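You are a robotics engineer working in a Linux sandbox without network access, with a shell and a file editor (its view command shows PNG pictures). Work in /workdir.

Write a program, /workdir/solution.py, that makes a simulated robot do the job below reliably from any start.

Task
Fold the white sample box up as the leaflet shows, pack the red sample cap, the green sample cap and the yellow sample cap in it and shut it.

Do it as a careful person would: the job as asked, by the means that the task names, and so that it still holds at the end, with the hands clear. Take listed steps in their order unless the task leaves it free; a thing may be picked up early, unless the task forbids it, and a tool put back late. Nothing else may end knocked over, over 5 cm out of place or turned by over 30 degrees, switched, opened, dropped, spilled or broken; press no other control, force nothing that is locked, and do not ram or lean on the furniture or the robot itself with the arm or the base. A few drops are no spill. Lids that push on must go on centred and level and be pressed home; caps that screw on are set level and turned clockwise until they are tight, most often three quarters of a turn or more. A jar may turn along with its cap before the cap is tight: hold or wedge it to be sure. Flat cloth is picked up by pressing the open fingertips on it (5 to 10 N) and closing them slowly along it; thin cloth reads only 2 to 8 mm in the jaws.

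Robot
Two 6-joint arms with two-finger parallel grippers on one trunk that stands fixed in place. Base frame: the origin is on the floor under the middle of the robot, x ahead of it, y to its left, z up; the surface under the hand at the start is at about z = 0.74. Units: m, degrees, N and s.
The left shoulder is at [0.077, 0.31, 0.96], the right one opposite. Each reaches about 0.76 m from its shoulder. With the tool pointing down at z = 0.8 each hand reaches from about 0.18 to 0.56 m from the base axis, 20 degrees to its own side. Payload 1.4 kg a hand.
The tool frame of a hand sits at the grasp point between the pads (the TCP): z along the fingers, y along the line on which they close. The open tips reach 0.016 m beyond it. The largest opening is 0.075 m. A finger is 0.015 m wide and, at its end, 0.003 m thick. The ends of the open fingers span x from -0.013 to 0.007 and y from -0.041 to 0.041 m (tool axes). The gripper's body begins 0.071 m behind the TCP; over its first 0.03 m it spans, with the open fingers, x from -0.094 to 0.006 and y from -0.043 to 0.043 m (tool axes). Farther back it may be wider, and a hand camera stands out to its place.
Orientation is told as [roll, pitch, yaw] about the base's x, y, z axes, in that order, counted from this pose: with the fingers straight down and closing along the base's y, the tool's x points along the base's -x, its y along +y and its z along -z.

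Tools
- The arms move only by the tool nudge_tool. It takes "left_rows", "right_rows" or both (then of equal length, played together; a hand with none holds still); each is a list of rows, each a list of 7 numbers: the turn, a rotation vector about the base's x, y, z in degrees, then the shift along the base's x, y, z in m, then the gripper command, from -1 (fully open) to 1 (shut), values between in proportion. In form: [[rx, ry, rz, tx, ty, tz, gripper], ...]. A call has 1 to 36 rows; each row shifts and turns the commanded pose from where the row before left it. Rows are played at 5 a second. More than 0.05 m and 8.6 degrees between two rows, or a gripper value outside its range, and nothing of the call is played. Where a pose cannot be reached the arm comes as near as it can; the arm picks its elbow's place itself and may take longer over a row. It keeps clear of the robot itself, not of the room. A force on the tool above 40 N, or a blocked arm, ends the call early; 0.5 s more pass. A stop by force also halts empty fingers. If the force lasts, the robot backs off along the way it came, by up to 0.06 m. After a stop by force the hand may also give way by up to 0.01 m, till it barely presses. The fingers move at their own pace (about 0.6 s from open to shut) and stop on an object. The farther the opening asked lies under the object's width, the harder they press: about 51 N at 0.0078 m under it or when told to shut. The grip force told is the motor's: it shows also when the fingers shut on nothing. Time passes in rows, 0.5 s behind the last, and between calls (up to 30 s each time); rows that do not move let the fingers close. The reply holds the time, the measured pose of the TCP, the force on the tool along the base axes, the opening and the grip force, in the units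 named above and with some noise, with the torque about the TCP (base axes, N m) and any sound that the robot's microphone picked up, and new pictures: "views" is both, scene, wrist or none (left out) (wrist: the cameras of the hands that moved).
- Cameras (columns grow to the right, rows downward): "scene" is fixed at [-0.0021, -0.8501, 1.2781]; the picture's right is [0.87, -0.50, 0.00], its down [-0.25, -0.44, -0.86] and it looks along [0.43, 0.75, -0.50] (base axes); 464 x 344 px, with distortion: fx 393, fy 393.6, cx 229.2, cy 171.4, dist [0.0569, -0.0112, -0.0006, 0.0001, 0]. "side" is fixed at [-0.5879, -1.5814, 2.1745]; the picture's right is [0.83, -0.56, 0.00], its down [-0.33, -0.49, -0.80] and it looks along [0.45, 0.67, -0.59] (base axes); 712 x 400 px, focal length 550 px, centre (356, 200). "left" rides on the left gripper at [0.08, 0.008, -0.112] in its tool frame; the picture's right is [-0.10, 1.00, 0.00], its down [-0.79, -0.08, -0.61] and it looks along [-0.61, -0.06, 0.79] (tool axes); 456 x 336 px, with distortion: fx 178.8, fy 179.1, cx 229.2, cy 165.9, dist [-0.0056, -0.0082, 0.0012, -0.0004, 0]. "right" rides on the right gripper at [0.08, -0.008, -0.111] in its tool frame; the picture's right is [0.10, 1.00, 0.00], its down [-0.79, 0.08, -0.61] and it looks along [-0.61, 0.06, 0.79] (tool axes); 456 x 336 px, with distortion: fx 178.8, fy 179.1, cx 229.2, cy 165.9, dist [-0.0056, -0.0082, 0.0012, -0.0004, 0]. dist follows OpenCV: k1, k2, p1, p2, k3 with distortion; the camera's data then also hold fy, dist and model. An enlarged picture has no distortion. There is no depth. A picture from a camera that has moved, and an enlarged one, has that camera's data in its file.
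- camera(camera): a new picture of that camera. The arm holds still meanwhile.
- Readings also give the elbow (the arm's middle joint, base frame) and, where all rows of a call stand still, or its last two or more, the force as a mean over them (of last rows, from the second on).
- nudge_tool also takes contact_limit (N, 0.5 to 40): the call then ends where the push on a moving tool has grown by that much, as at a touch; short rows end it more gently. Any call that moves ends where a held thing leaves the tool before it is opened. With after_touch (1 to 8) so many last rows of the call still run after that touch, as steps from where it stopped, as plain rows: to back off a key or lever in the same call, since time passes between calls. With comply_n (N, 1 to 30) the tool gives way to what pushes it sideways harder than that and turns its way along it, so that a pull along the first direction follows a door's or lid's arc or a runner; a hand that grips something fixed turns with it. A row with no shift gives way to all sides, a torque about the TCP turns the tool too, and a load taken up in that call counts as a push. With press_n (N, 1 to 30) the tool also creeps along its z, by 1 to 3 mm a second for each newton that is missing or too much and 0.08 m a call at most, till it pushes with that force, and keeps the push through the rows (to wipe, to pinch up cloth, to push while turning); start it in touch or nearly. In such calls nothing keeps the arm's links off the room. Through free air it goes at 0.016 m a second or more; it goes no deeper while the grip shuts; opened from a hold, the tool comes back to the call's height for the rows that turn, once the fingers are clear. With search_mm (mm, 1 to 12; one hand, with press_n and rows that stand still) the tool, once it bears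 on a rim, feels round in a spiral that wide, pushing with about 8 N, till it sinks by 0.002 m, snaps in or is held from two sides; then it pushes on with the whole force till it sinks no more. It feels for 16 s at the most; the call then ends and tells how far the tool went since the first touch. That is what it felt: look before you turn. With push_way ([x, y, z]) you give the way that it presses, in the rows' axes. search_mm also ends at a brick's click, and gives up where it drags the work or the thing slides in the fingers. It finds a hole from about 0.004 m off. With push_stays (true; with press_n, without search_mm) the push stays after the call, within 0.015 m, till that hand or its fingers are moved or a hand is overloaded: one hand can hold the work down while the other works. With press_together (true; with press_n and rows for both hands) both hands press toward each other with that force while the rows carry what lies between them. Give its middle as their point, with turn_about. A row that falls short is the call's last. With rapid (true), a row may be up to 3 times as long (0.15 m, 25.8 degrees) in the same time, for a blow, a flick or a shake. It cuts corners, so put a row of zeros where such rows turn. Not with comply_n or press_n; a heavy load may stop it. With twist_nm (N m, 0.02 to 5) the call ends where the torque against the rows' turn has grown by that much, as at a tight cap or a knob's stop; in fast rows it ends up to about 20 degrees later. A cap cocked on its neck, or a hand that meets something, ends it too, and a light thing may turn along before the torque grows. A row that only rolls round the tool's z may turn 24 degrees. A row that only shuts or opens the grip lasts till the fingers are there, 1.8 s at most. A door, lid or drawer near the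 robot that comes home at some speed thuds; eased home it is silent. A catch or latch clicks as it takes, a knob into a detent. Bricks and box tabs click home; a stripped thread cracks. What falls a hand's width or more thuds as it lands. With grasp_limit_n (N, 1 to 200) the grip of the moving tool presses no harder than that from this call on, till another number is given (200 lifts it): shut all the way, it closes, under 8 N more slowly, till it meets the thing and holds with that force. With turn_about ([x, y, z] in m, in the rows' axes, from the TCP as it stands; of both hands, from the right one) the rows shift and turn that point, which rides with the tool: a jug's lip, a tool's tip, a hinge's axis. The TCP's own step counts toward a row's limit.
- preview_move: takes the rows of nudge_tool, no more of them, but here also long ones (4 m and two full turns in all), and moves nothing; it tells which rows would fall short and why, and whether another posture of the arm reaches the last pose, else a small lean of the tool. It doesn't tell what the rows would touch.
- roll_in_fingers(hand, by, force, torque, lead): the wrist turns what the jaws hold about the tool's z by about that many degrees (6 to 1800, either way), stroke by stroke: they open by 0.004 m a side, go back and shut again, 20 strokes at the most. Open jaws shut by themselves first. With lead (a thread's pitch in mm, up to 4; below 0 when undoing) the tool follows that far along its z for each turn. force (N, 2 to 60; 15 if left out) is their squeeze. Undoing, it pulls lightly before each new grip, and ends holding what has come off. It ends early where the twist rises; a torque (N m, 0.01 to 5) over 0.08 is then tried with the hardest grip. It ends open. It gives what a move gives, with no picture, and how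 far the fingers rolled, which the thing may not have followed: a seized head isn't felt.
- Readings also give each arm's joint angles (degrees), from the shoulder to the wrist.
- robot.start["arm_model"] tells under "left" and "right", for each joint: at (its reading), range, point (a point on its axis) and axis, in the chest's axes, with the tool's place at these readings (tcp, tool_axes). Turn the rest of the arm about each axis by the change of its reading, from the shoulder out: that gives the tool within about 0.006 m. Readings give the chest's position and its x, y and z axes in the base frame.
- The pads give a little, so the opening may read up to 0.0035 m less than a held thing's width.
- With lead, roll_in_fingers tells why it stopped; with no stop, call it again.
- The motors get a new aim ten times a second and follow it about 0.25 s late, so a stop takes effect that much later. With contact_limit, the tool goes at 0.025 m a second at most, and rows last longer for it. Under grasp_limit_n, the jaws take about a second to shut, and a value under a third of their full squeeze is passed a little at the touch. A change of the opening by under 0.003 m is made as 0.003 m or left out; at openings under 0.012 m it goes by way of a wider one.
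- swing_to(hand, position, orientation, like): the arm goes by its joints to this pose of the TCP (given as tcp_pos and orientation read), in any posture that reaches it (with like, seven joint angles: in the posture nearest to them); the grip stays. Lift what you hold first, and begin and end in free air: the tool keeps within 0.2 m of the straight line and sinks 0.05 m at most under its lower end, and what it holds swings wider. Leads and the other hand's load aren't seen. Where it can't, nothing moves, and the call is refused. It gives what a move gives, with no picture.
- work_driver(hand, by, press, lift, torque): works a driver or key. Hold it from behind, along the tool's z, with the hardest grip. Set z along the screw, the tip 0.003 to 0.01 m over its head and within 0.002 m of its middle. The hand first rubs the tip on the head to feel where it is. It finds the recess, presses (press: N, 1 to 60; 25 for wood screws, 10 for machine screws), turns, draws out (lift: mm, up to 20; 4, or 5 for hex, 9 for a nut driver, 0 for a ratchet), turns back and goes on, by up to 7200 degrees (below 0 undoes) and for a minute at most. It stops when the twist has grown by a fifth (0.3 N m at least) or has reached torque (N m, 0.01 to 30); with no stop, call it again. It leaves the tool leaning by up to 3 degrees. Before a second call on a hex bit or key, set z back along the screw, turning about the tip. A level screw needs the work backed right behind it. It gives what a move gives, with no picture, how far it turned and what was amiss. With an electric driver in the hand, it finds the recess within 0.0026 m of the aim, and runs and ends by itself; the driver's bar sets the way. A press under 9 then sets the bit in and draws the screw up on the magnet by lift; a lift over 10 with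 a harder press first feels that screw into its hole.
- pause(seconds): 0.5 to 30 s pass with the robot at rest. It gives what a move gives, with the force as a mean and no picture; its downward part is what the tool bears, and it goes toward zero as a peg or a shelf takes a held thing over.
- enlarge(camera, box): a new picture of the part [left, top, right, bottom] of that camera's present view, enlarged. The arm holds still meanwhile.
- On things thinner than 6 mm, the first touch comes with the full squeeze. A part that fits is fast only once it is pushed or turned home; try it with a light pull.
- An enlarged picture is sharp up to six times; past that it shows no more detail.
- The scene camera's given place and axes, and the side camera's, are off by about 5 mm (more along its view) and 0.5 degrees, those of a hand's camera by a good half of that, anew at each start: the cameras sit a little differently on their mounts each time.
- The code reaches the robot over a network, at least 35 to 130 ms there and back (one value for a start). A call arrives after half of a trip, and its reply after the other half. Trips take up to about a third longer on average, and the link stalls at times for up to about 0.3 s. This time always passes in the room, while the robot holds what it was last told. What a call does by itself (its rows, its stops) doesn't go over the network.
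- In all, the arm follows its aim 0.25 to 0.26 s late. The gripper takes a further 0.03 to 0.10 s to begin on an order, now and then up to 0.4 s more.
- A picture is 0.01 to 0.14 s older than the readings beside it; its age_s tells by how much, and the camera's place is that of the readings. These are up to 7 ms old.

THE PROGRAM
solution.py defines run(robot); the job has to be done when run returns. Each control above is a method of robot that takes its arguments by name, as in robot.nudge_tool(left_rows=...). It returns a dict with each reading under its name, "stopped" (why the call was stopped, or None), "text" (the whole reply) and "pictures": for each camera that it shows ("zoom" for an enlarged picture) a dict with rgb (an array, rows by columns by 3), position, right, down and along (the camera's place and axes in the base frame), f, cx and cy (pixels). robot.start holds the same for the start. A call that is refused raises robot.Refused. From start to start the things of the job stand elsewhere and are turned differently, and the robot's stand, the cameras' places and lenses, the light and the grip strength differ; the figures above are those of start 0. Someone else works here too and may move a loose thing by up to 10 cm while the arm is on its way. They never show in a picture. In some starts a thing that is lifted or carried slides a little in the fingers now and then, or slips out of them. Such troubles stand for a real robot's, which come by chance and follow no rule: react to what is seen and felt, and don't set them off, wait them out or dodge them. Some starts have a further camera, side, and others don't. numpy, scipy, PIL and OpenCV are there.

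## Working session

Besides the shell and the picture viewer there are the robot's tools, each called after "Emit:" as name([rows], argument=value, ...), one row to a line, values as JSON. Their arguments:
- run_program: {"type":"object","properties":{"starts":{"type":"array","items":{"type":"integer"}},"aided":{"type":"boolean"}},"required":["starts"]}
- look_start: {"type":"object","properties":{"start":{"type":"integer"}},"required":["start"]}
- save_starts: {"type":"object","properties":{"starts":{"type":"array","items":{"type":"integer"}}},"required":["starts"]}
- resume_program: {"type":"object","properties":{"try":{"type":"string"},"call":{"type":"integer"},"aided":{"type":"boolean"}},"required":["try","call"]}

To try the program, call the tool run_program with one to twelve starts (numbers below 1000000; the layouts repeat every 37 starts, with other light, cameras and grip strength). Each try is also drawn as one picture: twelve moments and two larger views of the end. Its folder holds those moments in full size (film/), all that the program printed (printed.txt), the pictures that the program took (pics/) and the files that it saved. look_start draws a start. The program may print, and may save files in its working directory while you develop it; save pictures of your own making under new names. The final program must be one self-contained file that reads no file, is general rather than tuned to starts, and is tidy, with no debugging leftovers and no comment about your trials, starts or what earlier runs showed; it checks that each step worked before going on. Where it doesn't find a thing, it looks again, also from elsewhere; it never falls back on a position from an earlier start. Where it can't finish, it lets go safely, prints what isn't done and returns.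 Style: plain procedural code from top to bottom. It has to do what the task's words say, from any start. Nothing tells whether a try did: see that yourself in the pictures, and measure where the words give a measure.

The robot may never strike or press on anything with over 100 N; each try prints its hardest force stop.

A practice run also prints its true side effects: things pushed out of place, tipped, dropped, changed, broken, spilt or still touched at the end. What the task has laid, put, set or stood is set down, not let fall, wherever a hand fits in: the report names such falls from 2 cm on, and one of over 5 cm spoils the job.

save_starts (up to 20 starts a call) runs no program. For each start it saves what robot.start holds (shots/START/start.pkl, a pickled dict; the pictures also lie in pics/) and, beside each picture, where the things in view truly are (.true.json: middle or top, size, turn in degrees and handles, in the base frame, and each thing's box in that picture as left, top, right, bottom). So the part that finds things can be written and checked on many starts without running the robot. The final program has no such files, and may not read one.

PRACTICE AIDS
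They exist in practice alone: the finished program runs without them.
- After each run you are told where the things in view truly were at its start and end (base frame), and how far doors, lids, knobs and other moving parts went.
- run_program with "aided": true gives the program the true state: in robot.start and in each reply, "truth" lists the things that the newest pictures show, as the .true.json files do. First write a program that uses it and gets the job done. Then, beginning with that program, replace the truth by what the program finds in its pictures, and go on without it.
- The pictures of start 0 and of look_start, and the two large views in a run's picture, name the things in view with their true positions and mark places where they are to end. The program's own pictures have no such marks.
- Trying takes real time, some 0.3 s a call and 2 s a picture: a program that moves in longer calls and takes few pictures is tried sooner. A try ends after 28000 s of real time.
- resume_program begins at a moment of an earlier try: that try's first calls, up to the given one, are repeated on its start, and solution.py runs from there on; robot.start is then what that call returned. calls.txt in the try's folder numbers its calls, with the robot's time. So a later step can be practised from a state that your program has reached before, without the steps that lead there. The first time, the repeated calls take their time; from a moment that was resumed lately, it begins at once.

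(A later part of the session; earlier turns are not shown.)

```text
truly, at the end (base frame, m): white sample box middle [0.408, 0.031, 0.741], turned 177.0 degrees; red sample cap middle [0.405, -0.01, 0.756], turned 52.0 degrees; white sample box inside top [0.408, 0.029, 0.743], turned 177.0 degrees; green sample cap middle [0.374, 0.052, 0.756], turned 0.0 degrees; yellow sample cap middle [0.446, 0.05, 0.756], turned -33.0 degrees; white sample box wall top middle [0.413, 0.119, 0.793], turned to 83.1 degrees (shut 90.0, open 0.0); white sample box right front ear middle [0.356, 0.122, 0.767], turned to 89.6 degrees (shut 90.0, open 0.0); white sample box right lid wing middle [0.328, 0.031, 0.772], turned to 95.5 degrees (shut 90.0, open 0.0); white sample box lid middle [0.408, 0.024, 0.792], turned to 92.8 degrees (shut 90.0, open 0.0); white sample box right side middle [0.322, 0.035, 0.767], turned to 90.3 degrees (shut 90.0, open 0.0); white sample box lid flap middle [0.412, 0.111, 0.77], turned to 87.0 degrees (shut 90.0, open 0.0); white sample box inner wall middle [0.412, 0.116, 0.768], turned to 96.0 degrees (shut 90.0, open 0.0); white sample box front wall middle [0.413, 0.123, 0.767], turned to 89.5 degrees (shut 90.0, open 0.0); white sample box left front ear middle [0.47, 0.116, 0.767], turned to 89.6 degrees (shut 90.0, open 0.0); white sample box right back ear middle [0.346, -0.054, 0.767], turned to 91.1 degrees (shut 90.0, open 0.0); white sample box left lid wing middle [0.488, 0.023, 0.772], turned to 95.0 degrees (shut 90.0, open 0.0)
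truly, parts that move: white sample box right side turns from 90 (shut) to 0 (open) degrees: 0 at the start, 0 to 161.3 on the way, 90.3 at the end; white sample box right front ear turns from 90 (shut) to 0 (open) degrees: -0 at the start, -78.9 to 172 on the way, 89.6 at the end; white sample box right back ear turns from 90 (shut) to 0 (open) degrees: 0 at the start, -78.9 to 172 on the way, 91.1 at the end; white sample box front wall turns from 90 (shut) to 0 (open) degrees: -0 at the start, -0.5 to 90.8 on the way, 89.5 at the end; white sample box back wall turns from 90 (shut) to 0 (open) degrees: -0 at the start, -2.1 to 90.6 on the way, 87.7 at the end; white sample box wall top turns from 90 (shut) to 0 (open) degrees: -0 at the start, -0 to 97.6 on the way, 83.1 at the end; white sample box inner wall turns from 90 (shut) to 0 (open) degrees: 0 at the start, 0 to 107.9 on the way, 96 at the end; white sample box left side turns from 90 (shut) to 0 (open) degrees: 0 at the start, 0 to 161 on the way, 90.2 at the end
10@275 x2
The box is folded, packed and shut.
calls 662 clock 1064.0

start 215: the program ran to its end; ended at 1113 s after 697 calls; force stops 0; side effects: none; picture: runs/149_start215/film.png
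truly, at the start (base frame, m): white sample box middle [0.482, -0.157, 0.741], turned 159.0 degrees; red sample cap middle [0.473, 0.244, 0.753], turned -73.0 degrees; white sample box inside top [0.482, -0.158, 0.743], turned 159.0 degrees; green sample cap middle [0.411, 0.124, 0.753], turned 26.0 degrees; yellow sample cap middle [0.624, 0.192, 0.753], turned -5.0 degrees; purple paste jar middle [0.385, 0.345, 0.759], turned -90.0 degrees; white sample box right front ear middle [0.42, -0.007, 0.741], turned to -0.0 degrees (shut 90.0, open 0.0); white sample box right side middle [0.378, -0.116, 0.741], turned to 0.0 degrees (shut 90.0, open 0.0); white sample box right back ear middle [0.336, -0.225, 0.741], turned to 0.0 degrees (shut 90.0, open 0.0); white sample box inner wall middle [0.545, 0.006, 0.741], turned to -0.0 degrees (shut 90.0, open 0.0); white sample box back wall middle [0.44, -0.266, 0.741], turned to -0.0 degrees (shut 90.0, open 0.0); white sample box wall top middle [0.535, -0.02, 0.741], turned to -0.0 degrees (shut 90.0, open 0.0); white sample box right lid wing middle [0.303, -0.337, 0.741], turned to 0.0 degrees (shut 90.0, open 0.0); white sample box front wall middle [0.525, -0.047, 0.741], turned to -0.0 degrees (shut 90.0, open 0.0); white sample box lid middle [0.4, -0.37, 0.741], turned to 0.0 degrees (shut 90.0, open 0.0); white paste jar middle [0.385, 0.515, 0.759], turned -90.0 degrees
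truly, at the end (base frame, m): white sample box middle [0.42, 0.041, 0.741], turned 177.0 degrees; yellow sample cap middle [0.457, 0.06, 0.756], turned 27.0 degrees; white sample box wall top middle [0.425, 0.13, 0.793], turned to 82.5 degrees (shut 90.0, open 0.0); white sample box right front ear middle [0.368, 0.132, 0.767], turned to 89.6 degrees (shut 90.0, open 0.0); white sample box lid middle [0.42, 0.034, 0.791], turned to 93.2 degrees (shut 90.0, open 0.0); white sample box right lid wing middle [0.34, 0.041, 0.771], turned to 95.4 degrees (shut 90.0, open 0.0); white sample box right side middle [0.334, 0.045, 0.767], turned to 90.6 degrees (shut 90.0, open 0.0); white sample box lid flap middle [0.424, 0.121, 0.769], turned to 86.6 degrees (shut 90.0, open 0.0); white sample box inner wall middle [0.425, 0.126, 0.768], turned to 96.6 degrees (shut 90.0, open 0.0); white sample box front wall middle [0.425, 0.133, 0.767], turned to 89.5 degrees (shut 90.0, open 0.0); white sample box left front ear middle [0.482, 0.127, 0.767], turned to 89.6 degrees (shut 90.0, open 0.0); white sample box right back ear middle [0.358, -0.044, 0.767], turned to 90.4 degrees (shut 90.0, open 0.0); white sample box left lid wing middle [0.5, 0.033, 0.771], turned to 96.5 degrees (shut 90.0, open 0.0); white sample box left side middle [0.507, 0.037, 0.767], turned to 90.0 degrees (shut 90.0, open 0.0); white sample box back wall middle [0.416, -0.051, 0.767], turned to 87.7 degrees (shut 90.0, open 0.0); white sample box left back ear middle [0.474, -0.05, 0.767], turned to 89.5 degrees (shut 90.0, open 0.0)
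truly, parts that move: white sample box right front ear turns from 90 (shut) to 0 (open) degrees: -0 at the start, -78.9 to 172 on the way, 89.6 at the end; white sample box right side turns from 90 (shut) to 0 (open) degrees: 0 at the start, 0 to 161.3 on the way, 90.6 at the end; white sample box right back ear turns from 90 (shut) to 0 (open) degrees: 0 at the start, -78.9 to 172 on the way, 90.4 at the end; white sample box inner wall turns from 90 (shut) to 0 (open) degrees: -0 at the start, -0 to 109.8 on the way, 96.6 at the end; white sample box back wall turns from 90 (shut) to 0 (open) degrees: -0 at the start, -2 to 90.6 on the way, 87.7 at the end; white sample box wall top turns from 90 (shut) to 0 (open) degrees: -0 at the start, -0.1 to 97.3 on the way, 82.5 at the end; white sample box right lid wing turns from 90 (shut) to 0 (open) degrees: 0 at the start, 0 to 171.3 on the way, 95.4 at the end; white sample box front wall turns from 90 (shut) to 0 (open) degrees: -0 at the start, -0.6 to 90.8 on the way, 89.5 at the end
#27 Trouble before the caps are out of the way: stopped in row 5 (left hand): the held thing left the tool; the commanded pose is now 
1@15 x2
10@321 x2
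The box is folded, packed and shut.
calls 697 clock 1113.2

start 216: the program ran to its end; ended at 1192 s after 773 calls; force stops 0; side effects: none; picture: runs/149_start216/film.png
truly, at the start (base frame, m): white sample box middle [0.502, -0.161, 0.741], turned -148.0 degrees; red sample cap middle [0.453, 0.248, 0.753], turned -32.0 degrees; white sample box inside top [0.503, -0.162, 0.743], turned -148.0 degrees; green sample cap middle [0.516, 0.12, 0.753], turned -52.0 degrees; yellow sample cap middle [0.652, 0.169, 0.753], turned 28.0 degrees; white sample box right front ear middle [0.345, -0.12, 0.741], turned to -0.0 degrees (shut 90.0, open 0.0); white sample box wall top middle [0.425, -0.037, 0.741], turned to -0.0 degrees (shut 90.0, open 0.0); white sample box inner wall middle [0.41, -0.012, 0.741], turned to 0.0 degrees (shut 90.0, open 0.0); white sample box front wall middle [0.44, -0.061, 0.741], turned to -0.0 degrees (shut 90.0, open 0.0); white sample box right side middle [0.407, -0.22, 0.741], turned to 0.0 degrees (shut 90.0, open 0.0); purple paste jar middle [0.385, 0.345, 0.759], turned -90.0 degrees; white sample box left front ear middle [0.536, -0.002, 0.741], turned to -0.0 degrees (shut 90.0, open 0.0); white sample box right back ear middle [0.469, -0.319, 0.741], turned to 0.0 degrees (shut 90.0, open 0.0); white sample box left side middle [0.598, -0.102, 0.741], turned to 0.0 degrees (shut 90.0, open 0.0); white sample box back wall middle [0.564, -0.26, 0.741], turned to -0.0 degrees (shut 90.0, open 0.0); white sample box left back ear middle [0.659, -0.201, 0.741], turned to 0.0 degrees (shut 90.0, open 0.0)
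truly, at the end (base frame, m): white sample box middle [0.427, 0.043, 0.741], turned 177.0 degrees; red sample cap middle [0.422, -0.001, 0.756], turned -122.0 degrees; white sample box inside top [0.427, 0.041, 0.743], turned 177.0 degrees; green sample cap middle [0.392, 0.066, 0.756], turned -66.0 degrees; yellow sample cap middle [0.462, 0.063, 0.756], turned 50.0 degrees; white sample box wall top middle [0.433, 0.132, 0.793], turned to 83.5 degrees (shut 90.0, open 0.0); white sample box right front ear middle [0.376, 0.135, 0.767], turned to 89.6 degrees (shut 90.0, open 0.0); white sample box right lid wing middle [0.347, 0.044, 0.772], turned to 95.3 degrees (shut 90.0, open 0.0); white sample box right side middle [0.341, 0.048, 0.767], turned to 90.2 degrees (shut 90.0, open 0.0); white sample box lid flap middle [0.432, 0.123, 0.769], turned to 86.8 degrees (shut 90.0, open 0.0); white sample box lid middle [0.427, 0.036, 0.791], turned to 93.0 degrees (shut 90.0, open 0.0); white sample box inner wall middle [0.432, 0.128, 0.768], turned to 95.6 degrees (shut 90.0, open 0.0); white sample box front wall middle [0.433, 0.135, 0.767], turned to 89.5 degrees (shut 90.0, open 0.0); white sample box left front ear middle [0.49, 0.128, 0.767], turned to 89.6 degrees (shut 90.0, open 0.0); white sample box right back ear middle [0.364, -0.041, 0.767], turned to 90.7 degrees (shut 90.0, open 0.0); white sample box left lid wing middle [0.508, 0.034, 0.772], turned to 93.8 degrees (shut 90.0, open 0.0)
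truly, parts that move: white sample box right front ear turns from 90 (shut) to 0 (open) degrees: -0 at the start, -78.7 to 172 on the way, 89.6 at the end; white sample box wall top turns from 90 (shut) to 0 (open) degrees: -0 at the start, -0 to 97.4 on the way, 83.5 at the end; white sample box inner wall turns from 90 (shut) to 0 (open) degrees: 0 at the start, -0.5 to 109.4 on the way, 95.6 at the end; white sample box front wall turns from 90 (shut) to 0 (open) degrees: -0 at the start, -1.3 to 90.7 on the way, 89.5 at the end; white sample box right side turns from 90 (shut) to 0 (open) degrees: 0 at the start, 0 to 161.1 on the way, 90.2 at the end; white sample box left front ear turns from 90 (shut) to 0 (open) degrees: -0 at the start, -78.9 to 172 on the way, 89.6 at the end; white sample box right back ear turns from 90 (shut) to 0 (open) degrees: 0 at the start, -78.6 to 172 on the way, 90.7 at the end; white sample box left side turns from 90 (shut) to 0 (open) degrees: 0 at the start, 0 to 161.2 on the way, 90.2 at the end
#146 Trouble before a side is up: stopped in row 7 (right hand): the arm was blocked (hand on something outside); the commanded pose is
4@120 x2
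17@500 x2
22@595 x2
The box is folded, packed and shut.
calls 773 clock 1192.1

start 217: the program ran to its end; ended at 1083 s after 684 calls; force stops 0; side effects: none; picture: runs/149_start217/film.png
truly, at the start (base frame, m): white sample box middle [0.466, -0.157, 0.741], turned 158.0 degrees; red sample cap middle [0.562, 0.135, 0.753], turned 136.0 degrees; white sample box inside top [0.466, -0.158, 0.743], turned 158.0 degrees; green sample cap middle [0.41, 0.253, 0.753], turned -177.0 degrees; yellow sample cap middle [0.426, 0.158, 0.753], turned 90.0 degrees; white paste jar middle [0.285, 0.515, 0.759], turned -90.0 degrees; white sample box right side middle [0.362, -0.115, 0.741], turned to 0.0 degrees (shut 90.0, open 0.0); white sample box right back ear middle [0.319, -0.223, 0.741], turned to 0.0 degrees (shut 90.0, open 0.0); purple paste jar middle [0.285, 0.345, 0.759], turned -90.0 degrees; white sample box back wall middle [0.422, -0.265, 0.741], turned to -0.0 degrees (shut 90.0, open 0.0); white sample box right front ear middle [0.406, -0.006, 0.741], turned to -0.0 degrees (shut 90.0, open 0.0); white sample box right lid wing middle [0.285, -0.334, 0.741], turned to 0.0 degrees (shut 90.0, open 0.0); white sample box front wall middle [0.51, -0.048, 0.741], turned to -0.0 degrees (shut 90.0, open 0.0); white sample box lid middle [0.38, -0.369, 0.741], turned to 0.0 degrees (shut 90.0, open 0.0); teal box middle [0.47, 0.43, 0.767], turned -90.0 degrees; white sample box wall top middle [0.521, -0.021, 0.741], turned to -0.0 degrees (shut 90.0, open 0.0)
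truly, at the end (base frame, m): white sample box middle [0.411, 0.025, 0.741], turned 177.0 degrees; red sample cap middle [0.409, -0.017, 0.756], turned 55.0 degrees; white sample box inside top [0.411, 0.023, 0.743], turned 177.0 degrees; green sample cap middle [0.378, 0.044, 0.756], turned -168.0 degrees; yellow sample cap middle [0.448, 0.042, 0.756], turned 173.0 degrees; white sample box wall top middle [0.416, 0.113, 0.793], turned to 82.4 degrees (shut 90.0, open 0.0); white sample box right front ear middle [0.359, 0.116, 0.767], turned to 89.6 degrees (shut 90.0, open 0.0); white sample box right lid wing middle [0.33, 0.025, 0.771], turned to 94.2 degrees (shut 90.0, open 0.0); white sample box right side middle [0.325, 0.029, 0.767], turned to 90.4 degrees (shut 90.0, open 0.0); white sample box lid middle [0.411, 0.018, 0.791], turned to 93.2 degrees (shut 90.0, open 0.0); white sample box lid flap middle [0.415, 0.105, 0.769], turned to 86.6 degrees (shut 90.0, open 0.0); white sample box inner wall middle [0.416, 0.109, 0.768], turned to 96.7 degrees (shut 90.0, open 0.0); white sample box front wall middle [0.416, 0.116, 0.767], turned to 89.5 degrees (shut 90.0, open 0.0); white sample box left front ear middle [0.473, 0.11, 0.767], turned to 89.6 degrees (shut 90.0, open 0.0); white sample box right back ear middle [0.349, -0.06, 0.767], turned to 90.7 degrees (shut 90.0, open 0.0); white sample box left lid wing middle [0.49, 0.016, 0.771], turned to 97.5 degrees (shut 90.0, open 0.0)
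truly, parts that move: white sample box right side turns from 90 (shut) to 0 (open) degrees: 0 at the start, 0 to 161 on the way, 90.4 at the end; white sample box right back ear turns from 90 (shut) to 0 (open) degrees: 0 at the start, -78.3 to 172 on the way, 90.7 at the end; white sample box back wall turns from 90 (shut) to 0 (open) degrees: -0 at the start, -2.1 to 90.6 on the way, 87.7 at the end; white sample box right front ear turns from 90 (shut) to 0 (open) degrees: -0 at the start, -78.3 to 172 on the way, 89.6 at the end; white sample box right lid wing turns from 90 (shut) to 0 (open) degrees: 0 at the start, 0 to 171.3 on the way, 94.2 at the end; white sample box front wall turns from 90 (shut) to 0 (open) degrees: -0 at the start, -0.3 to 90.8 on the way, 89.5 at the end; white sample box lid turns from 90 (shut) to 0 (open) degrees: 0 at the start, -1 to 93.2 on the way, 93.2 at the end; white sample box wall top turns from 90 (shut) to 0 (open) degrees: -0 at the start, -0 to 97.8 on the way, 82.4 at the end
#440 Trouble before the yellow cap is packed: stopped in row 6 (left hand): the held thing left the tool; the commanded pose is now the
17@429 x2
The box is folded, packed and shut.
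calls 684 clock 1083.0

start 218: the program ran to its end; ended at 1062 s after 662 calls; force stops 0; side effects: none; picture: runs/149_start218/film.png
truly, at the start (base frame, m): white sample box middle [0.501, -0.213, 0.741], turned 156.0 degrees; red sample cap middle [0.474, 0.054, 0.753], turned 105.0 degrees; white sample box inside top [0.5, -0.215, 0.743], turned 156.0 degrees; green sample cap middle [0.395, 0.148, 0.753], turned 138.0 degrees; yellow sample cap middle [0.655, 0.039, 0.753], turned -31.0 degrees; white paste jar middle [0.335, 0.415, 0.759], turned -90.0 degrees; white sample box right side middle [0.399, -0.167, 0.741], turned to 0.0 degrees (shut 90.0, open 0.0); white sample box right back ear middle [0.351, -0.273, 0.741], turned to 0.0 degrees (shut 90.0, open 0.0); white sample box back wall middle [0.453, -0.32, 0.741], turned to -0.0 degrees (shut 90.0, open 0.0); white sample box right front ear middle [0.447, -0.06, 0.741], turned to -0.0 degrees (shut 90.0, open 0.0); white sample box right lid wing middle [0.312, -0.383, 0.741], turned to 0.0 degrees (shut 90.0, open 0.0); purple paste jar middle [0.335, 0.245, 0.759], turned -90.0 degrees; white sample box lid middle [0.406, -0.422, 0.741], turned to 0.0 degrees (shut 90.0, open 0.0); white sample box front wall middle [0.549, -0.106, 0.741], turned to -0.0 degrees (shut 90.0, open 0.0); teal box middle [0.52, 0.33, 0.767], turned -90.0 degrees; white sample box wall top middle [0.561, -0.08, 0.741], turned to -0.0 degrees (shut 90.0, open 0.0)
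truly, at the end (base frame, m): white sample box middle [0.388, -0.125, 0.742], turned -177.0 degrees; red sample cap middle [0.481, 0.161, 0.753], turned 67.0 degrees; white sample box inside top [0.388, -0.126, 0.743], turned -177.0 degrees; green sample cap middle [0.385, 0.162, 0.753], turned 69.0 degrees; yellow sample cap middle [0.655, 0.039, 0.753], turned -31.0 degrees; white sample box inner wall middle [0.383, -0.026, 0.796], turned to 76.3 degrees (shut 90.0, open 0.0); white sample box wall top middle [0.382, -0.002, 0.785], turned to 34.0 degrees (shut 90.0, open 0.0); white sample box front wall middle [0.382, -0.018, 0.762], turned to 52.2 degrees (shut 90.0, open 0.0); white sample box right front ear middle [0.327, -0.039, 0.766], turned to 89.4 degrees (shut 90.0, open 0.0); white sample box left front ear middle [0.44, -0.034, 0.766], turned to 89.4 degrees (shut 90.0, open 0.0); white sample box right back ear middle [0.335, -0.214, 0.766], turned to 92.7 degrees (shut 90.0, open 0.0); white sample box left back ear middle [0.449, -0.211, 0.766], turned to 88.0 degrees (shut 90.0, open 0.0); white sample box right side middle [0.302, -0.129, 0.767], turned to 91.7 degrees (shut 90.0, open 0.0); white sample box left side middle [0.473, -0.121, 0.767], turned to 91.7 degrees (shut 90.0, open 0.0); white sample box back wall middle [0.393, -0.242, 0.741], turned to -0.0 degrees (shut 90.0, open 0.0); white sample box lid middle [0.399, -0.354, 0.741], turned to -0.0 degrees (shut 90.0, open 0.0)
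truly, parts that move: white sample box right side turns from 90 (shut) to 0 (open) degrees: 0 at the start, 0 to 161.4 on the way, 91.7 at the end; white sample box right back ear turns from 90 (shut) to 0 (open) degrees: 0 at the start, -78.9 to 172 on the way, 92.7 at the end; white sample box back wall turns from 90 (shut) to 0 (open) degrees: -0 at the start, -0.4 to 6.7 on the way, -0 at the end; white sample box right front ear turns from 90 (shut) to 0 (open) degrees: -0 at the start, -78.9 to 172 on the way, 89.4 at the end; white sample box right lid wing turns from 90 (shut) to 0 (open) degrees: 0 at the start, 0 to 0.1 on the way, 0 at the end; white sample box lid turns from 90 (shut) to 0 (open) degrees: 0 at the start, 0 to 0.3 on the way, -0 at the end; white sample box front wall turns from 90 (shut) to 0 (open) degrees: -0 at the start, -0.3 to 90.6 on the way, 52.2 at the end; white sample box wall top turns from 90 (shut) to 0 (open) degrees: -0 at the start, -0 to 60.6 on the way, 34 at the end
1@15 x2
#131 Trouble before a side is up: stopped in row 7 (right hand): the arm was blocked (hand on something outside); the commanded pose is
4@119 x2
13@375 x5
#658 The job is not finished: could not see to it that the tabs are locked
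calls 662 clock 1061.6

start 219: the program ran to its end; ended at 1135 s after 723 calls; force stops 0; side effects: none; picture: runs/149_start219/film.png
truly, at the start (base frame, m): white sample box middle [0.333, -0.141, 0.741], turned 148.0 degrees; red sample cap middle [0.284, 0.113, 0.753], turned -127.0 degrees; white sample box inside top [0.332, -0.143, 0.743], turned 148.0 degrees; green sample cap middle [0.428, 0.134, 0.753], turned -1.0 degrees; yellow sample cap middle [0.525, 0.158, 0.753], turned -4.0 degrees; white sample box left side middle [0.429, -0.2, 0.741], turned to -0.0 degrees (shut 90.0, open 0.0); white sample box left back ear middle [0.368, -0.299, 0.741], turned to 0.0 degrees (shut 90.0, open 0.0); white sample box back wall middle [0.272, -0.241, 0.741], turned to -0.0 degrees (shut 90.0, open 0.0); purple paste jar middle [0.235, 0.295, 0.759], turned -90.0 degrees; white sample box right front ear middle [0.299, 0.017, 0.741], turned to -0.0 degrees (shut 90.0, open 0.0); white sample box left front ear middle [0.49, -0.1, 0.741], turned to -0.0 degrees (shut 90.0, open 0.0); white sample box front wall middle [0.395, -0.041, 0.741], turned to -0.0 degrees (shut 90.0, open 0.0); white sample box inner wall middle [0.425, 0.008, 0.741], turned to -0.0 degrees (shut 90.0, open 0.0); white sample box right side middle [0.238, -0.083, 0.741], turned to 0.0 degrees (shut 90.0, open 0.0); white sample box wall top middle [0.41, -0.017, 0.741], turned to -0.0 degrees (shut 90.0, open 0.0); white sample box right back ear middle [0.177, -0.182, 0.741], turned to 0.0 degrees (shut 90.0, open 0.0)
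truly, at the end (base frame, m): white sample box middle [0.402, 0.038, 0.741], turned 177.0 degrees; red sample cap middle [0.401, -0.002, 0.756], turned -141.0 degrees; white sample box inside top [0.402, 0.036, 0.743], turned 177.0 degrees; green sample cap middle [0.366, 0.059, 0.756], turned -14.0 degrees; white sample box wall top middle [0.406, 0.126, 0.793], turned to 81.7 degrees (shut 90.0, open 0.0); white sample box right front ear middle [0.349, 0.129, 0.767], turned to 89.6 degrees (shut 90.0, open 0.0); white sample box right lid wing middle [0.322, 0.037, 0.77], turned to 95.7 degrees (shut 90.0, open 0.0); white sample box right side middle [0.316, 0.042, 0.767], turned to 90.4 degrees (shut 90.0, open 0.0); white sample box lid middle [0.401, 0.031, 0.79], turned to 93.7 degrees (shut 90.0, open 0.0); white sample box inner wall middle [0.406, 0.122, 0.768], turned to 97.4 degrees (shut 90.0, open 0.0); white sample box lid flap middle [0.405, 0.118, 0.767], turned to 86.2 degrees (shut 90.0, open 0.0); white sample box front wall middle [0.406, 0.13, 0.767], turned to 89.5 degrees (shut 90.0, open 0.0); white sample box left front ear middle [0.463, 0.124, 0.767], turned to 89.6 degrees (shut 90.0, open 0.0); white sample box right back ear middle [0.34, -0.047, 0.767], turned to 91.2 degrees (shut 90.0, open 0.0); white sample box left lid wing middle [0.482, 0.03, 0.77], turned to 95.6 degrees (shut 90.0, open 0.0); white sample box back wall middle [0.398, -0.055, 0.767], turned to 87.7 degrees (shut 90.0, open 0.0)
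truly, parts that move: white sample box left side turns from 90 (shut) to 0 (open) degrees: -0 at the start, -0.1 to 160.9 on the way, 90.4 at the end; white sample box left back ear turns from 90 (shut) to 0 (open) degrees: 0 at the start, -78.1 to 164.1 on the way, 89.5 at the end; white sample box back wall turns from 90 (shut) to 0 (open) degrees: -0 at the start, -2.1 to 90.6 on the way, 87.7 at the end; white sample box right front ear turns from 90 (shut) to 0 (open) degrees: -0 at the start, -78.9 to 172 on the way, 89.6 at the end; white sample box left front ear turns from 90 (shut) to 0 (open) degrees: -0 at the start, -78.1 to 171.9 on the way, 89.6 at the end; white sample box front wall turns from 90 (shut) to 0 (open) degrees: -0 at the start, -0.4 to 90.8 on the way, 89.5 at the end; white sample box inner wall turns from 90 (shut) to 0 (open) degrees: -0 at the start, -0 to 110.4 on the way, 97.4 at the end; white sample box right side turns from 90 (shut) to 0 (open) degrees: 0 at the start, 0 to 161.5 on the way, 90.4 at the end
1@15 x2
#436 Trouble before the red cap is packed: stopped in row 12 (left hand): the held thing left the tool; the commanded pose is now the m
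15@425 x2
The box is folded, packed and shut.
calls 723 clock 1135.3

start 220: the program ran to its end; ended at 1204 s after 787 calls; force stops 0; side effects: none; picture: runs/149_start220/film.png
truly, at the start (base frame, m): white sample box middle [0.414, -0.102, 0.741], turned 145.0 degrees; red sample cap middle [0.363, 0.186, 0.753], turned -133.0 degrees; white sample box inside top [0.413, -0.104, 0.743], turned 145.0 degrees; green sample cap middle [0.37, 0.312, 0.753], turned -103.0 degrees; yellow sample cap middle [0.47, 0.255, 0.753], turned 110.0 degrees; white sample box right side middle [0.323, -0.037, 0.741], turned to 0.0 degrees (shut 90.0, open 0.0); white sample box right back ear middle [0.255, -0.133, 0.741], turned to 0.0 degrees (shut 90.0, open 0.0); white sample box back wall middle [0.346, -0.198, 0.741], turned to -0.0 degrees (shut 90.0, open 0.0); white sample box right front ear middle [0.391, 0.058, 0.741], turned to -0.0 degrees (shut 90.0, open 0.0); white sample box right lid wing middle [0.196, -0.233, 0.741], turned to 0.0 degrees (shut 90.0, open 0.0); white sample box front wall middle [0.482, -0.007, 0.741], turned to -0.0 degrees (shut 90.0, open 0.0); white sample box wall top middle [0.499, 0.017, 0.741], turned to -0.0 degrees (shut 90.0, open 0.0); white sample box lid middle [0.281, -0.289, 0.741], turned to 0.0 degrees (shut 90.0, open 0.0); purple paste jar middle [0.285, 0.395, 0.759], turned -90.0 degrees; white sample box left side middle [0.505, -0.167, 0.741], turned to 0.0 degrees (shut 90.0, open 0.0); white sample box inner wall middle [0.515, 0.04, 0.741], turned to -0.0 degrees (shut 90.0, open 0.0)
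truly, at the end (base frame, m): white sample box middle [0.398, 0.041, 0.741], turned 174.0 degrees; white sample box inside top [0.398, 0.04, 0.743], turned 174.0 degrees; yellow sample cap middle [0.438, 0.059, 0.756], turned 122.0 degrees; white sample box wall top middle [0.408, 0.129, 0.793], turned to 82.9 degrees (shut 90.0, open 0.0); white sample box right front ear middle [0.351, 0.135, 0.767], turned to 89.6 degrees (shut 90.0, open 0.0); white sample box right lid wing middle [0.318, 0.046, 0.771], turned to 95.6 degrees (shut 90.0, open 0.0); white sample box right side middle [0.312, 0.051, 0.767], turned to 90.1 degrees (shut 90.0, open 0.0); white sample box lid flap middle [0.407, 0.121, 0.769], turned to 86.8 degrees (shut 90.0, open 0.0); white sample box inner wall middle [0.407, 0.126, 0.768], turned to 96.3 degrees (shut 90.0, open 0.0); white sample box lid middle [0.397, 0.034, 0.791], turned to 93.0 degrees (shut 90.0, open 0.0); white sample box front wall middle [0.408, 0.133, 0.767], turned to 89.5 degrees (shut 90.0, open 0.0); white sample box left front ear middle [0.464, 0.123, 0.767], turned to 89.6 degrees (shut 90.0, open 0.0); white sample box right back ear middle [0.331, -0.04, 0.767], turned to 91.2 degrees (shut 90.0, open 0.0); white sample box left lid wing middle [0.478, 0.029, 0.771], turned to 93.3 degrees (shut 90.0, open 0.0); white sample box left side middle [0.484, 0.032, 0.767], turned to 90.1 degrees (shut 90.0, open 0.0); white sample box back wall middle [0.388, -0.051, 0.767], turned to 87.7 degrees (shut 90.0, open 0.0)
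truly, parts that move: white sample box right side turns from 90 (shut) to 0 (open) degrees: 0 at the start, 0 to 161.2 on the way, 90.1 at the end; white sample box right back ear turns from 90 (shut) to 0 (open) degrees: 0 at the start, -78.9 to 172 on the way, 91.2 at the end; white sample box back wall turns from 90 (shut) to 0 (open) degrees: -0 at the start, -2.1 to 90.6 on the way, 87.7 at the end; white sample box right front ear turns from 90 (shut) to 0 (open) degrees: -0 at the start, -78.9 to 172 on the way, 89.6 at the end; white sample box right lid wing turns from 90 (shut) to 0 (open) degrees: 0 at the start, 0 to 172 on the way, 95.6 at the end; white sample box front wall turns from 90 (shut) to 0 (open) degrees: -0 at the start, -0.1 to 90.7 on the way, 89.5 at the end; white sample box wall top turns from 90 (shut) to 0 (open) degrees: -0 at the start, -0.4 to 97.2 on the way, 82.9 at the end; white sample box lid turns from 90 (shut) to 0 (open) degrees: 0 at the start, -1.1 to 93 on the way, 93 at the end
22@569 x3
The box is folded, packed and shut.
calls 787 clock 1204.4

start 221: the program ran to its end; ended at 1714 s after 1102 calls; force stops 0; side effects: none; picture: runs/149_start221/film.png
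truly, at the start (base frame, m): white sample box middle [0.478, -0.236, 0.741], turned -2.0 degrees; red sample cap middle [0.297, 0.085, 0.753], turned -50.0 degrees; white sample box inside top [0.478, -0.235, 0.743], turned -2.0 degrees; green sample cap middle [0.612, 0.143, 0.753], turned -150.0 degrees; yellow sample cap middle [0.439, 0.152, 0.753], turned -110.0 degrees; white sample box left back ear middle [0.369, -0.116, 0.741], turned to 0.0 degrees (shut 90.0, open 0.0); white sample box left side middle [0.366, -0.233, 0.741], turned to 0.0 degrees (shut 90.0, open 0.0); white paste jar middle [0.285, 0.415, 0.759], turned -90.0 degrees; white sample box back wall middle [0.481, -0.119, 0.741], turned to -0.0 degrees (shut 90.0, open 0.0); white sample box left lid wing middle [0.382, -0.001, 0.741], turned to 0.0 degrees (shut 90.0, open 0.0); white sample box left front ear middle [0.362, -0.351, 0.741], turned to -0.0 degrees (shut 90.0, open 0.0); white sample box lid middle [0.484, -0.007, 0.741], turned to 0.0 degrees (shut 90.0, open 0.0); white sample box front wall middle [0.474, -0.354, 0.741], turned to -0.0 degrees (shut 90.0, open 0.0); purple paste jar middle [0.285, 0.245, 0.759], turned -90.0 degrees; white sample box wall top middle [0.474, -0.382, 0.741], turned to -0.0 degrees (shut 90.0, open 0.0); white sample box right back ear middle [0.593, -0.123, 0.741], turned to 0.0 degrees (shut 90.0, open 0.0)
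truly, at the end (base frame, m): white sample box middle [0.409, 0.006, 0.741], turned -179.0 degrees; red sample cap middle [0.411, -0.04, 0.756], turned 19.0 degrees; white sample box inside top [0.409, 0.005, 0.743], turned -179.0 degrees; green sample cap middle [0.369, 0.026, 0.756], turned -137.0 degrees; yellow sample cap middle [0.448, 0.027, 0.756], turned -75.0 degrees; white sample box wall top middle [0.408, 0.095, 0.793], turned to 84.2 degrees (shut 90.0, open 0.0); white sample box right front ear middle [0.351, 0.094, 0.766], turned to 89.6 degrees (shut 90.0, open 0.0); white sample box right side middle [0.323, 0.005, 0.767], turned to 91.0 degrees (shut 90.0, open 0.0); white sample box right lid wing middle [0.327, 0.001, 0.769], turned to 90.2 degrees (shut 90.0, open 0.0); white sample box inner wall middle [0.408, 0.091, 0.768], turned to 95.0 degrees (shut 90.0, open 0.0); white sample box front wall middle [0.408, 0.098, 0.767], turned to 89.5 degrees (shut 90.0, open 0.0); white sample box lid flap middle [0.408, 0.086, 0.765], turned to 85.4 degrees (shut 90.0, open 0.0); white sample box lid middle [0.409, -0.001, 0.789], turned to 94.4 degrees (shut 90.0, open 0.0); white sample box left front ear middle [0.465, 0.095, 0.767], turned to 89.6 degrees (shut 90.0, open 0.0); white sample box right back ear middle [0.352, -0.082, 0.766], turned to 90.3 degrees (shut 90.0, open 0.0); white sample box left lid wing middle [0.488, 0.003, 0.769], turned to 97.0 degrees (shut 90.0, open 0.0)
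truly, parts that move: white sample box left back ear turns from 90 (shut) to 0 (open) degrees: 0 at the start, -76.3 to 157.2 on the way, 89.5 at the end; white sample box left side turns from 90 (shut) to 0 (open) degrees: 0 at the start, 0 to 160.4 on the way, 89.6 at the end; white sample box back wall turns from 90 (shut) to 0 (open) degrees: -0 at the start, -2.4 to 90.6 on the way, 87.7 at the end; white sample box left lid wing turns from 90 (shut) to 0 (open) degrees: 0 at the start, 0 to 164.3 on the way, 97 at the end; white sample box left front ear turns from 90 (shut) to 0 (open) degrees: -0 at the start, -76.4 to 171.9 on the way, 89.6 at the end; white sample box lid turns from 90 (shut) to 0 (open) degrees: 0 at the start, -1.1 to 94.4 on the way, 94.4 at the end; white sample box front wall turns from 90 (shut) to 0 (open) degrees: -0 at the start, -1 to 90.7 on the way, 89.5 at the end; white sample box wall top turns from 90 (shut) to 0 (open) degrees: -0 at the start, -0.1 to 97.3 on the way, 84.2 at the end
1@15 x2
#101 Trouble before the card lies where it is folded: the right camera does not see the box and its folds
#228 Trouble before the card lies where it is folded: the right camera does not see the box and its folds
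2@54 x3
22@854 x2
The box is folded, packed and shut.
calls 1102 clock 1714.4

start 222: the program ran to its end; ended at 1125 s after 736 calls; force stops 0; side effects: coarse paste was pushed out of place; sample carton lid is still touched; picture: runs/149_start222/film.png
truly, at the start (base frame, m): white sample box middle [0.533, -0.187, 0.741], turned 173.0 degrees; red sample cap middle [0.353, 0.183, 0.753], turned 56.0 degrees; white sample box inside top [0.533, -0.189, 0.743], turned 173.0 degrees; green sample cap middle [0.356, 0.006, 0.753], turned -33.0 degrees; yellow sample cap middle [0.591, 0.193, 0.753], turned -134.0 degrees; purple paste jar middle [0.335, 0.295, 0.759], turned -90.0 degrees; white sample box right side middle [0.422, -0.173, 0.741], turned to 0.0 degrees (shut 90.0, open 0.0); white sample box right front ear middle [0.438, -0.056, 0.741], turned to -0.0 degrees (shut 90.0, open 0.0); white sample box right back ear middle [0.407, -0.289, 0.741], turned to 0.0 degrees (shut 90.0, open 0.0); white sample box inner wall middle [0.556, -0.014, 0.741], turned to 0.0 degrees (shut 90.0, open 0.0); teal box middle [0.52, 0.38, 0.767], turned -90.0 degrees; white sample box wall top middle [0.552, -0.042, 0.741], turned to -0.0 degrees (shut 90.0, open 0.0); white sample box front wall middle [0.549, -0.071, 0.741], turned to -0.0 degrees (shut 90.0, open 0.0); white paste jar middle [0.335, 0.465, 0.759], turned -90.0 degrees; white sample box back wall middle [0.518, -0.304, 0.741], turned to -0.0 degrees (shut 90.0, open 0.0); white sample box right lid wing middle [0.402, -0.405, 0.741], turned to 0.0 degrees (shut 90.0, open 0.0)
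truly, at the end (base frame, m): white sample box middle [0.332, 0.103, 0.741], turned 136.0 degrees; red sample cap middle [0.303, 0.11, 0.756], turned -44.0 degrees; white sample box inside top [0.331, 0.102, 0.743], turned 136.0 degrees; green sample cap middle [0.326, 0.174, 0.756], turned -71.0 degrees; yellow sample cap middle [0.397, 0.114, 0.756], turned -135.0 degrees; white sample box right side middle [0.27, 0.163, 0.767], turned to 90.8 degrees (shut 90.0, open 0.0); white sample box right lid wing middle [0.17, 0.059, 0.869], turned to 82.7 degrees (shut 90.0, open 0.0); white sample box wall top middle [0.394, 0.167, 0.793], turned to 81.6 degrees (shut 90.0, open 0.0); white sample box right front ear middle [0.353, 0.206, 0.767], turned to 89.6 degrees (shut 90.0, open 0.0); white sample box inner wall middle [0.391, 0.164, 0.768], turned to 97.5 degrees (shut 90.0, open 0.0); white sample box front wall middle [0.396, 0.169, 0.767], turned to 89.5 degrees (shut 90.0, open 0.0); white sample box right back ear middle [0.23, 0.081, 0.767], turned to 92.9 degrees (shut 90.0, open 0.0); white sample box lid flap middle [0.204, -0.028, 0.954], turned to 60.9 degrees (shut 90.0, open 0.0); white sample box lid middle [0.219, -0.012, 0.858], turned to 19.1 degrees (shut 90.0, open 0.0); purple paste jar middle [0.346, 0.339, 0.759], turned -127.0 degrees; white sample box left front ear middle [0.434, 0.127, 0.767], turned to 89.6 degrees (shut 90.0, open 0.0)
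truly, parts that move: white sample box right side turns from 90 (shut) to 0 (open) degrees: 0 at the start, 0 to 161.1 on the way, 90.8 at the end; white sample box right front ear turns from 90 (shut) to 0 (open) degrees: -0 at the start, -78.7 to 172 on the way, 89.6 at the end; white sample box right back ear turns from 90 (shut) to 0 (open) degrees: 0 at the start, -78.6 to 172 on the way, 92.9 at the end; white sample box inner wall turns from 90 (shut) to 0 (open) degrees: 0 at the start, 0 to 109.5 on the way, 97.5 at the end; white sample box wall top turns from 90 (shut) to 0 (open) degrees: -0 at the start, -0 to 98 on the way, 81.6 at the end; white sample box front wall turns from 90 (shut) to 0 (open) degrees: -0 at the start, -0.2 to 90.7 on the way, 89.5 at the end; white sample box back wall turns from 90 (shut) to 0 (open) degrees: -0 at the start, -2.2 to 90.6 on the way, 47.2 at the end; white sample box right lid wing turns from 90 (shut) to 0 (open) degrees: 0 at the start, 0 to 156.8 on the way, 82.7 at the end
#660 Trouble before the lid is shut: stopped in row 2 (left hand): the held thing left the tool; the commanded pose is now the measured
#682 Trouble before the lid is shut: it found no way there; nothing moved
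#699 Trouble before the lid is shut: the box is not seen
#715 Trouble before the lid is shut: the box is not seen
#731 Trouble before the lid is shut: the box is not seen
#731 The job is not finished: could not see to it that the lid is shut
calls 735 clock 1125.0

start 223: the program ran to its end; ended at 1124 s after 732 calls; force stops 0; side effects: none; picture: runs/149_start223/film.png
truly, at the start (base frame, m): white sample box middle [0.505, -0.209, 0.741], turned 160.0 degrees; red sample cap middle [0.322, -0.041, 0.753], turned 19.0 degrees; white sample box inside top [0.505, -0.21, 0.743], turned 160.0 degrees; green sample cap middle [0.33, 0.138, 0.753], turned -114.0 degrees; yellow sample cap middle [0.649, 0.199, 0.753], turned 85.0 degrees; white sample box right front ear middle [0.44, -0.06, 0.741], turned to -0.0 degrees (shut 90.0, open 0.0); white sample box right side middle [0.4, -0.17, 0.741], turned to 0.0 degrees (shut 90.0, open 0.0); purple paste jar middle [0.335, 0.295, 0.759], turned -90.0 degrees; white sample box right back ear middle [0.36, -0.28, 0.741], turned to 0.0 degrees (shut 90.0, open 0.0); white sample box inner wall middle [0.565, -0.044, 0.741], turned to 0.0 degrees (shut 90.0, open 0.0); white sample box wall top middle [0.555, -0.071, 0.741], turned to -0.0 degrees (shut 90.0, open 0.0); white sample box front wall middle [0.545, -0.098, 0.741], turned to -0.0 degrees (shut 90.0, open 0.0); white sample box back wall middle [0.465, -0.319, 0.741], turned to -0.0 degrees (shut 90.0, open 0.0); white sample box right lid wing middle [0.33, -0.392, 0.741], turned to 0.0 degrees (shut 90.0, open 0.0); white sample box lid middle [0.427, -0.424, 0.741], turned to 0.0 degrees (shut 90.0, open 0.0); white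 sample box left side middle [0.611, -0.247, 0.741], turned to 0.0 degrees (shut 90.0, open 0.0)
truly, at the end (base frame, m): white sample box middle [0.398, -0.133, 0.742], turned -178.0 degrees; red sample cap middle [0.417, 0.166, 0.753], turned 50.0 degrees; white sample box inside top [0.398, -0.134, 0.743], turned -178.0 degrees; green sample cap middle [0.345, 0.217, 0.753], turned -170.0 degrees; yellow sample cap middle [0.649, 0.199, 0.753], turned 85.0 degrees; white sample box inner wall middle [0.394, -0.033, 0.798], turned to 70.3 degrees (shut 90.0, open 0.0); white sample box wall top middle [0.393, -0.01, 0.785], turned to 34.7 degrees (shut 90.0, open 0.0); white sample box front wall middle [0.394, -0.025, 0.762], turned to 52.2 degrees (shut 90.0, open 0.0); white sample box right front ear middle [0.338, -0.046, 0.766], turned to 89.4 degrees (shut 90.0, open 0.0); white sample box left front ear middle [0.451, -0.042, 0.766], turned to 89.4 degrees (shut 90.0, open 0.0); white sample box right back ear middle [0.343, -0.222, 0.766], turned to 92.3 degrees (shut 90.0, open 0.0); white sample box left back ear middle [0.458, -0.216, 0.766], turned to 96.6 degrees (shut 90.0, open 0.0); white sample box right side middle [0.312, -0.136, 0.767], turned to 91.7 degrees (shut 90.0, open 0.0); white sample box left side middle [0.483, -0.13, 0.767], turned to 91.7 degrees (shut 90.0, open 0.0); white sample box back wall middle [0.402, -0.25, 0.742], turned to 0.0 degrees (shut 90.0, open 0.0); white sample box lid middle [0.405, -0.362, 0.741], turned to -0.0 degrees (shut 90.0, open 0.0)
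truly, parts that move: white sample box right front ear turns from 90 (shut) to 0 (open) degrees: -0 at the start, -78.8 to 172 on the way, 89.4 at the end; white sample box right side turns from 90 (shut) to 0 (open) degrees: 0 at the start, 0 to 161.1 on the way, 91.7 at the end; white sample box right back ear turns from 90 (shut) to 0 (open) degrees: 0 at the start, -78.8 to 172 on the way, 92.3 at the end; white sample box inner wall turns from 90 (shut) to 0 (open) degrees: 0 at the start, 0 to 127 on the way, 70.3 at the end; white sample box wall top turns from 90 (shut) to 0 (open) degrees: -0 at the start, -0.1 to 62.6 on the way, 34.7 at the end; white sample box front wall turns from 90 (shut) to 0 (open) degrees: -0 at the start, -0.2 to 90.7 on the way, 52.2 at the end; white sample box back wall turns from 90 (shut) to 0 (open) degrees: -0 at the start, -4.1 to 7.1 on the way, 0 at the end; white sample box right lid wing turns from 90 (shut) to 0 (open) degrees: 0 at the start, 0 to 0.1 on the way, 0.1 at the end
1@15 x2
#150 Trouble before a side is up: stopped in row 7 (right hand): the arm was blocked (hand on something outside); the commanded pose is
4@138 x2
#212 Trouble before a back ear is in: the right hand is held up
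5@194 x2
11@405 x2
13@446 x5
#728 The job is not finished: could not see to it that the tabs are locked
calls 732 clock 1124.2
```

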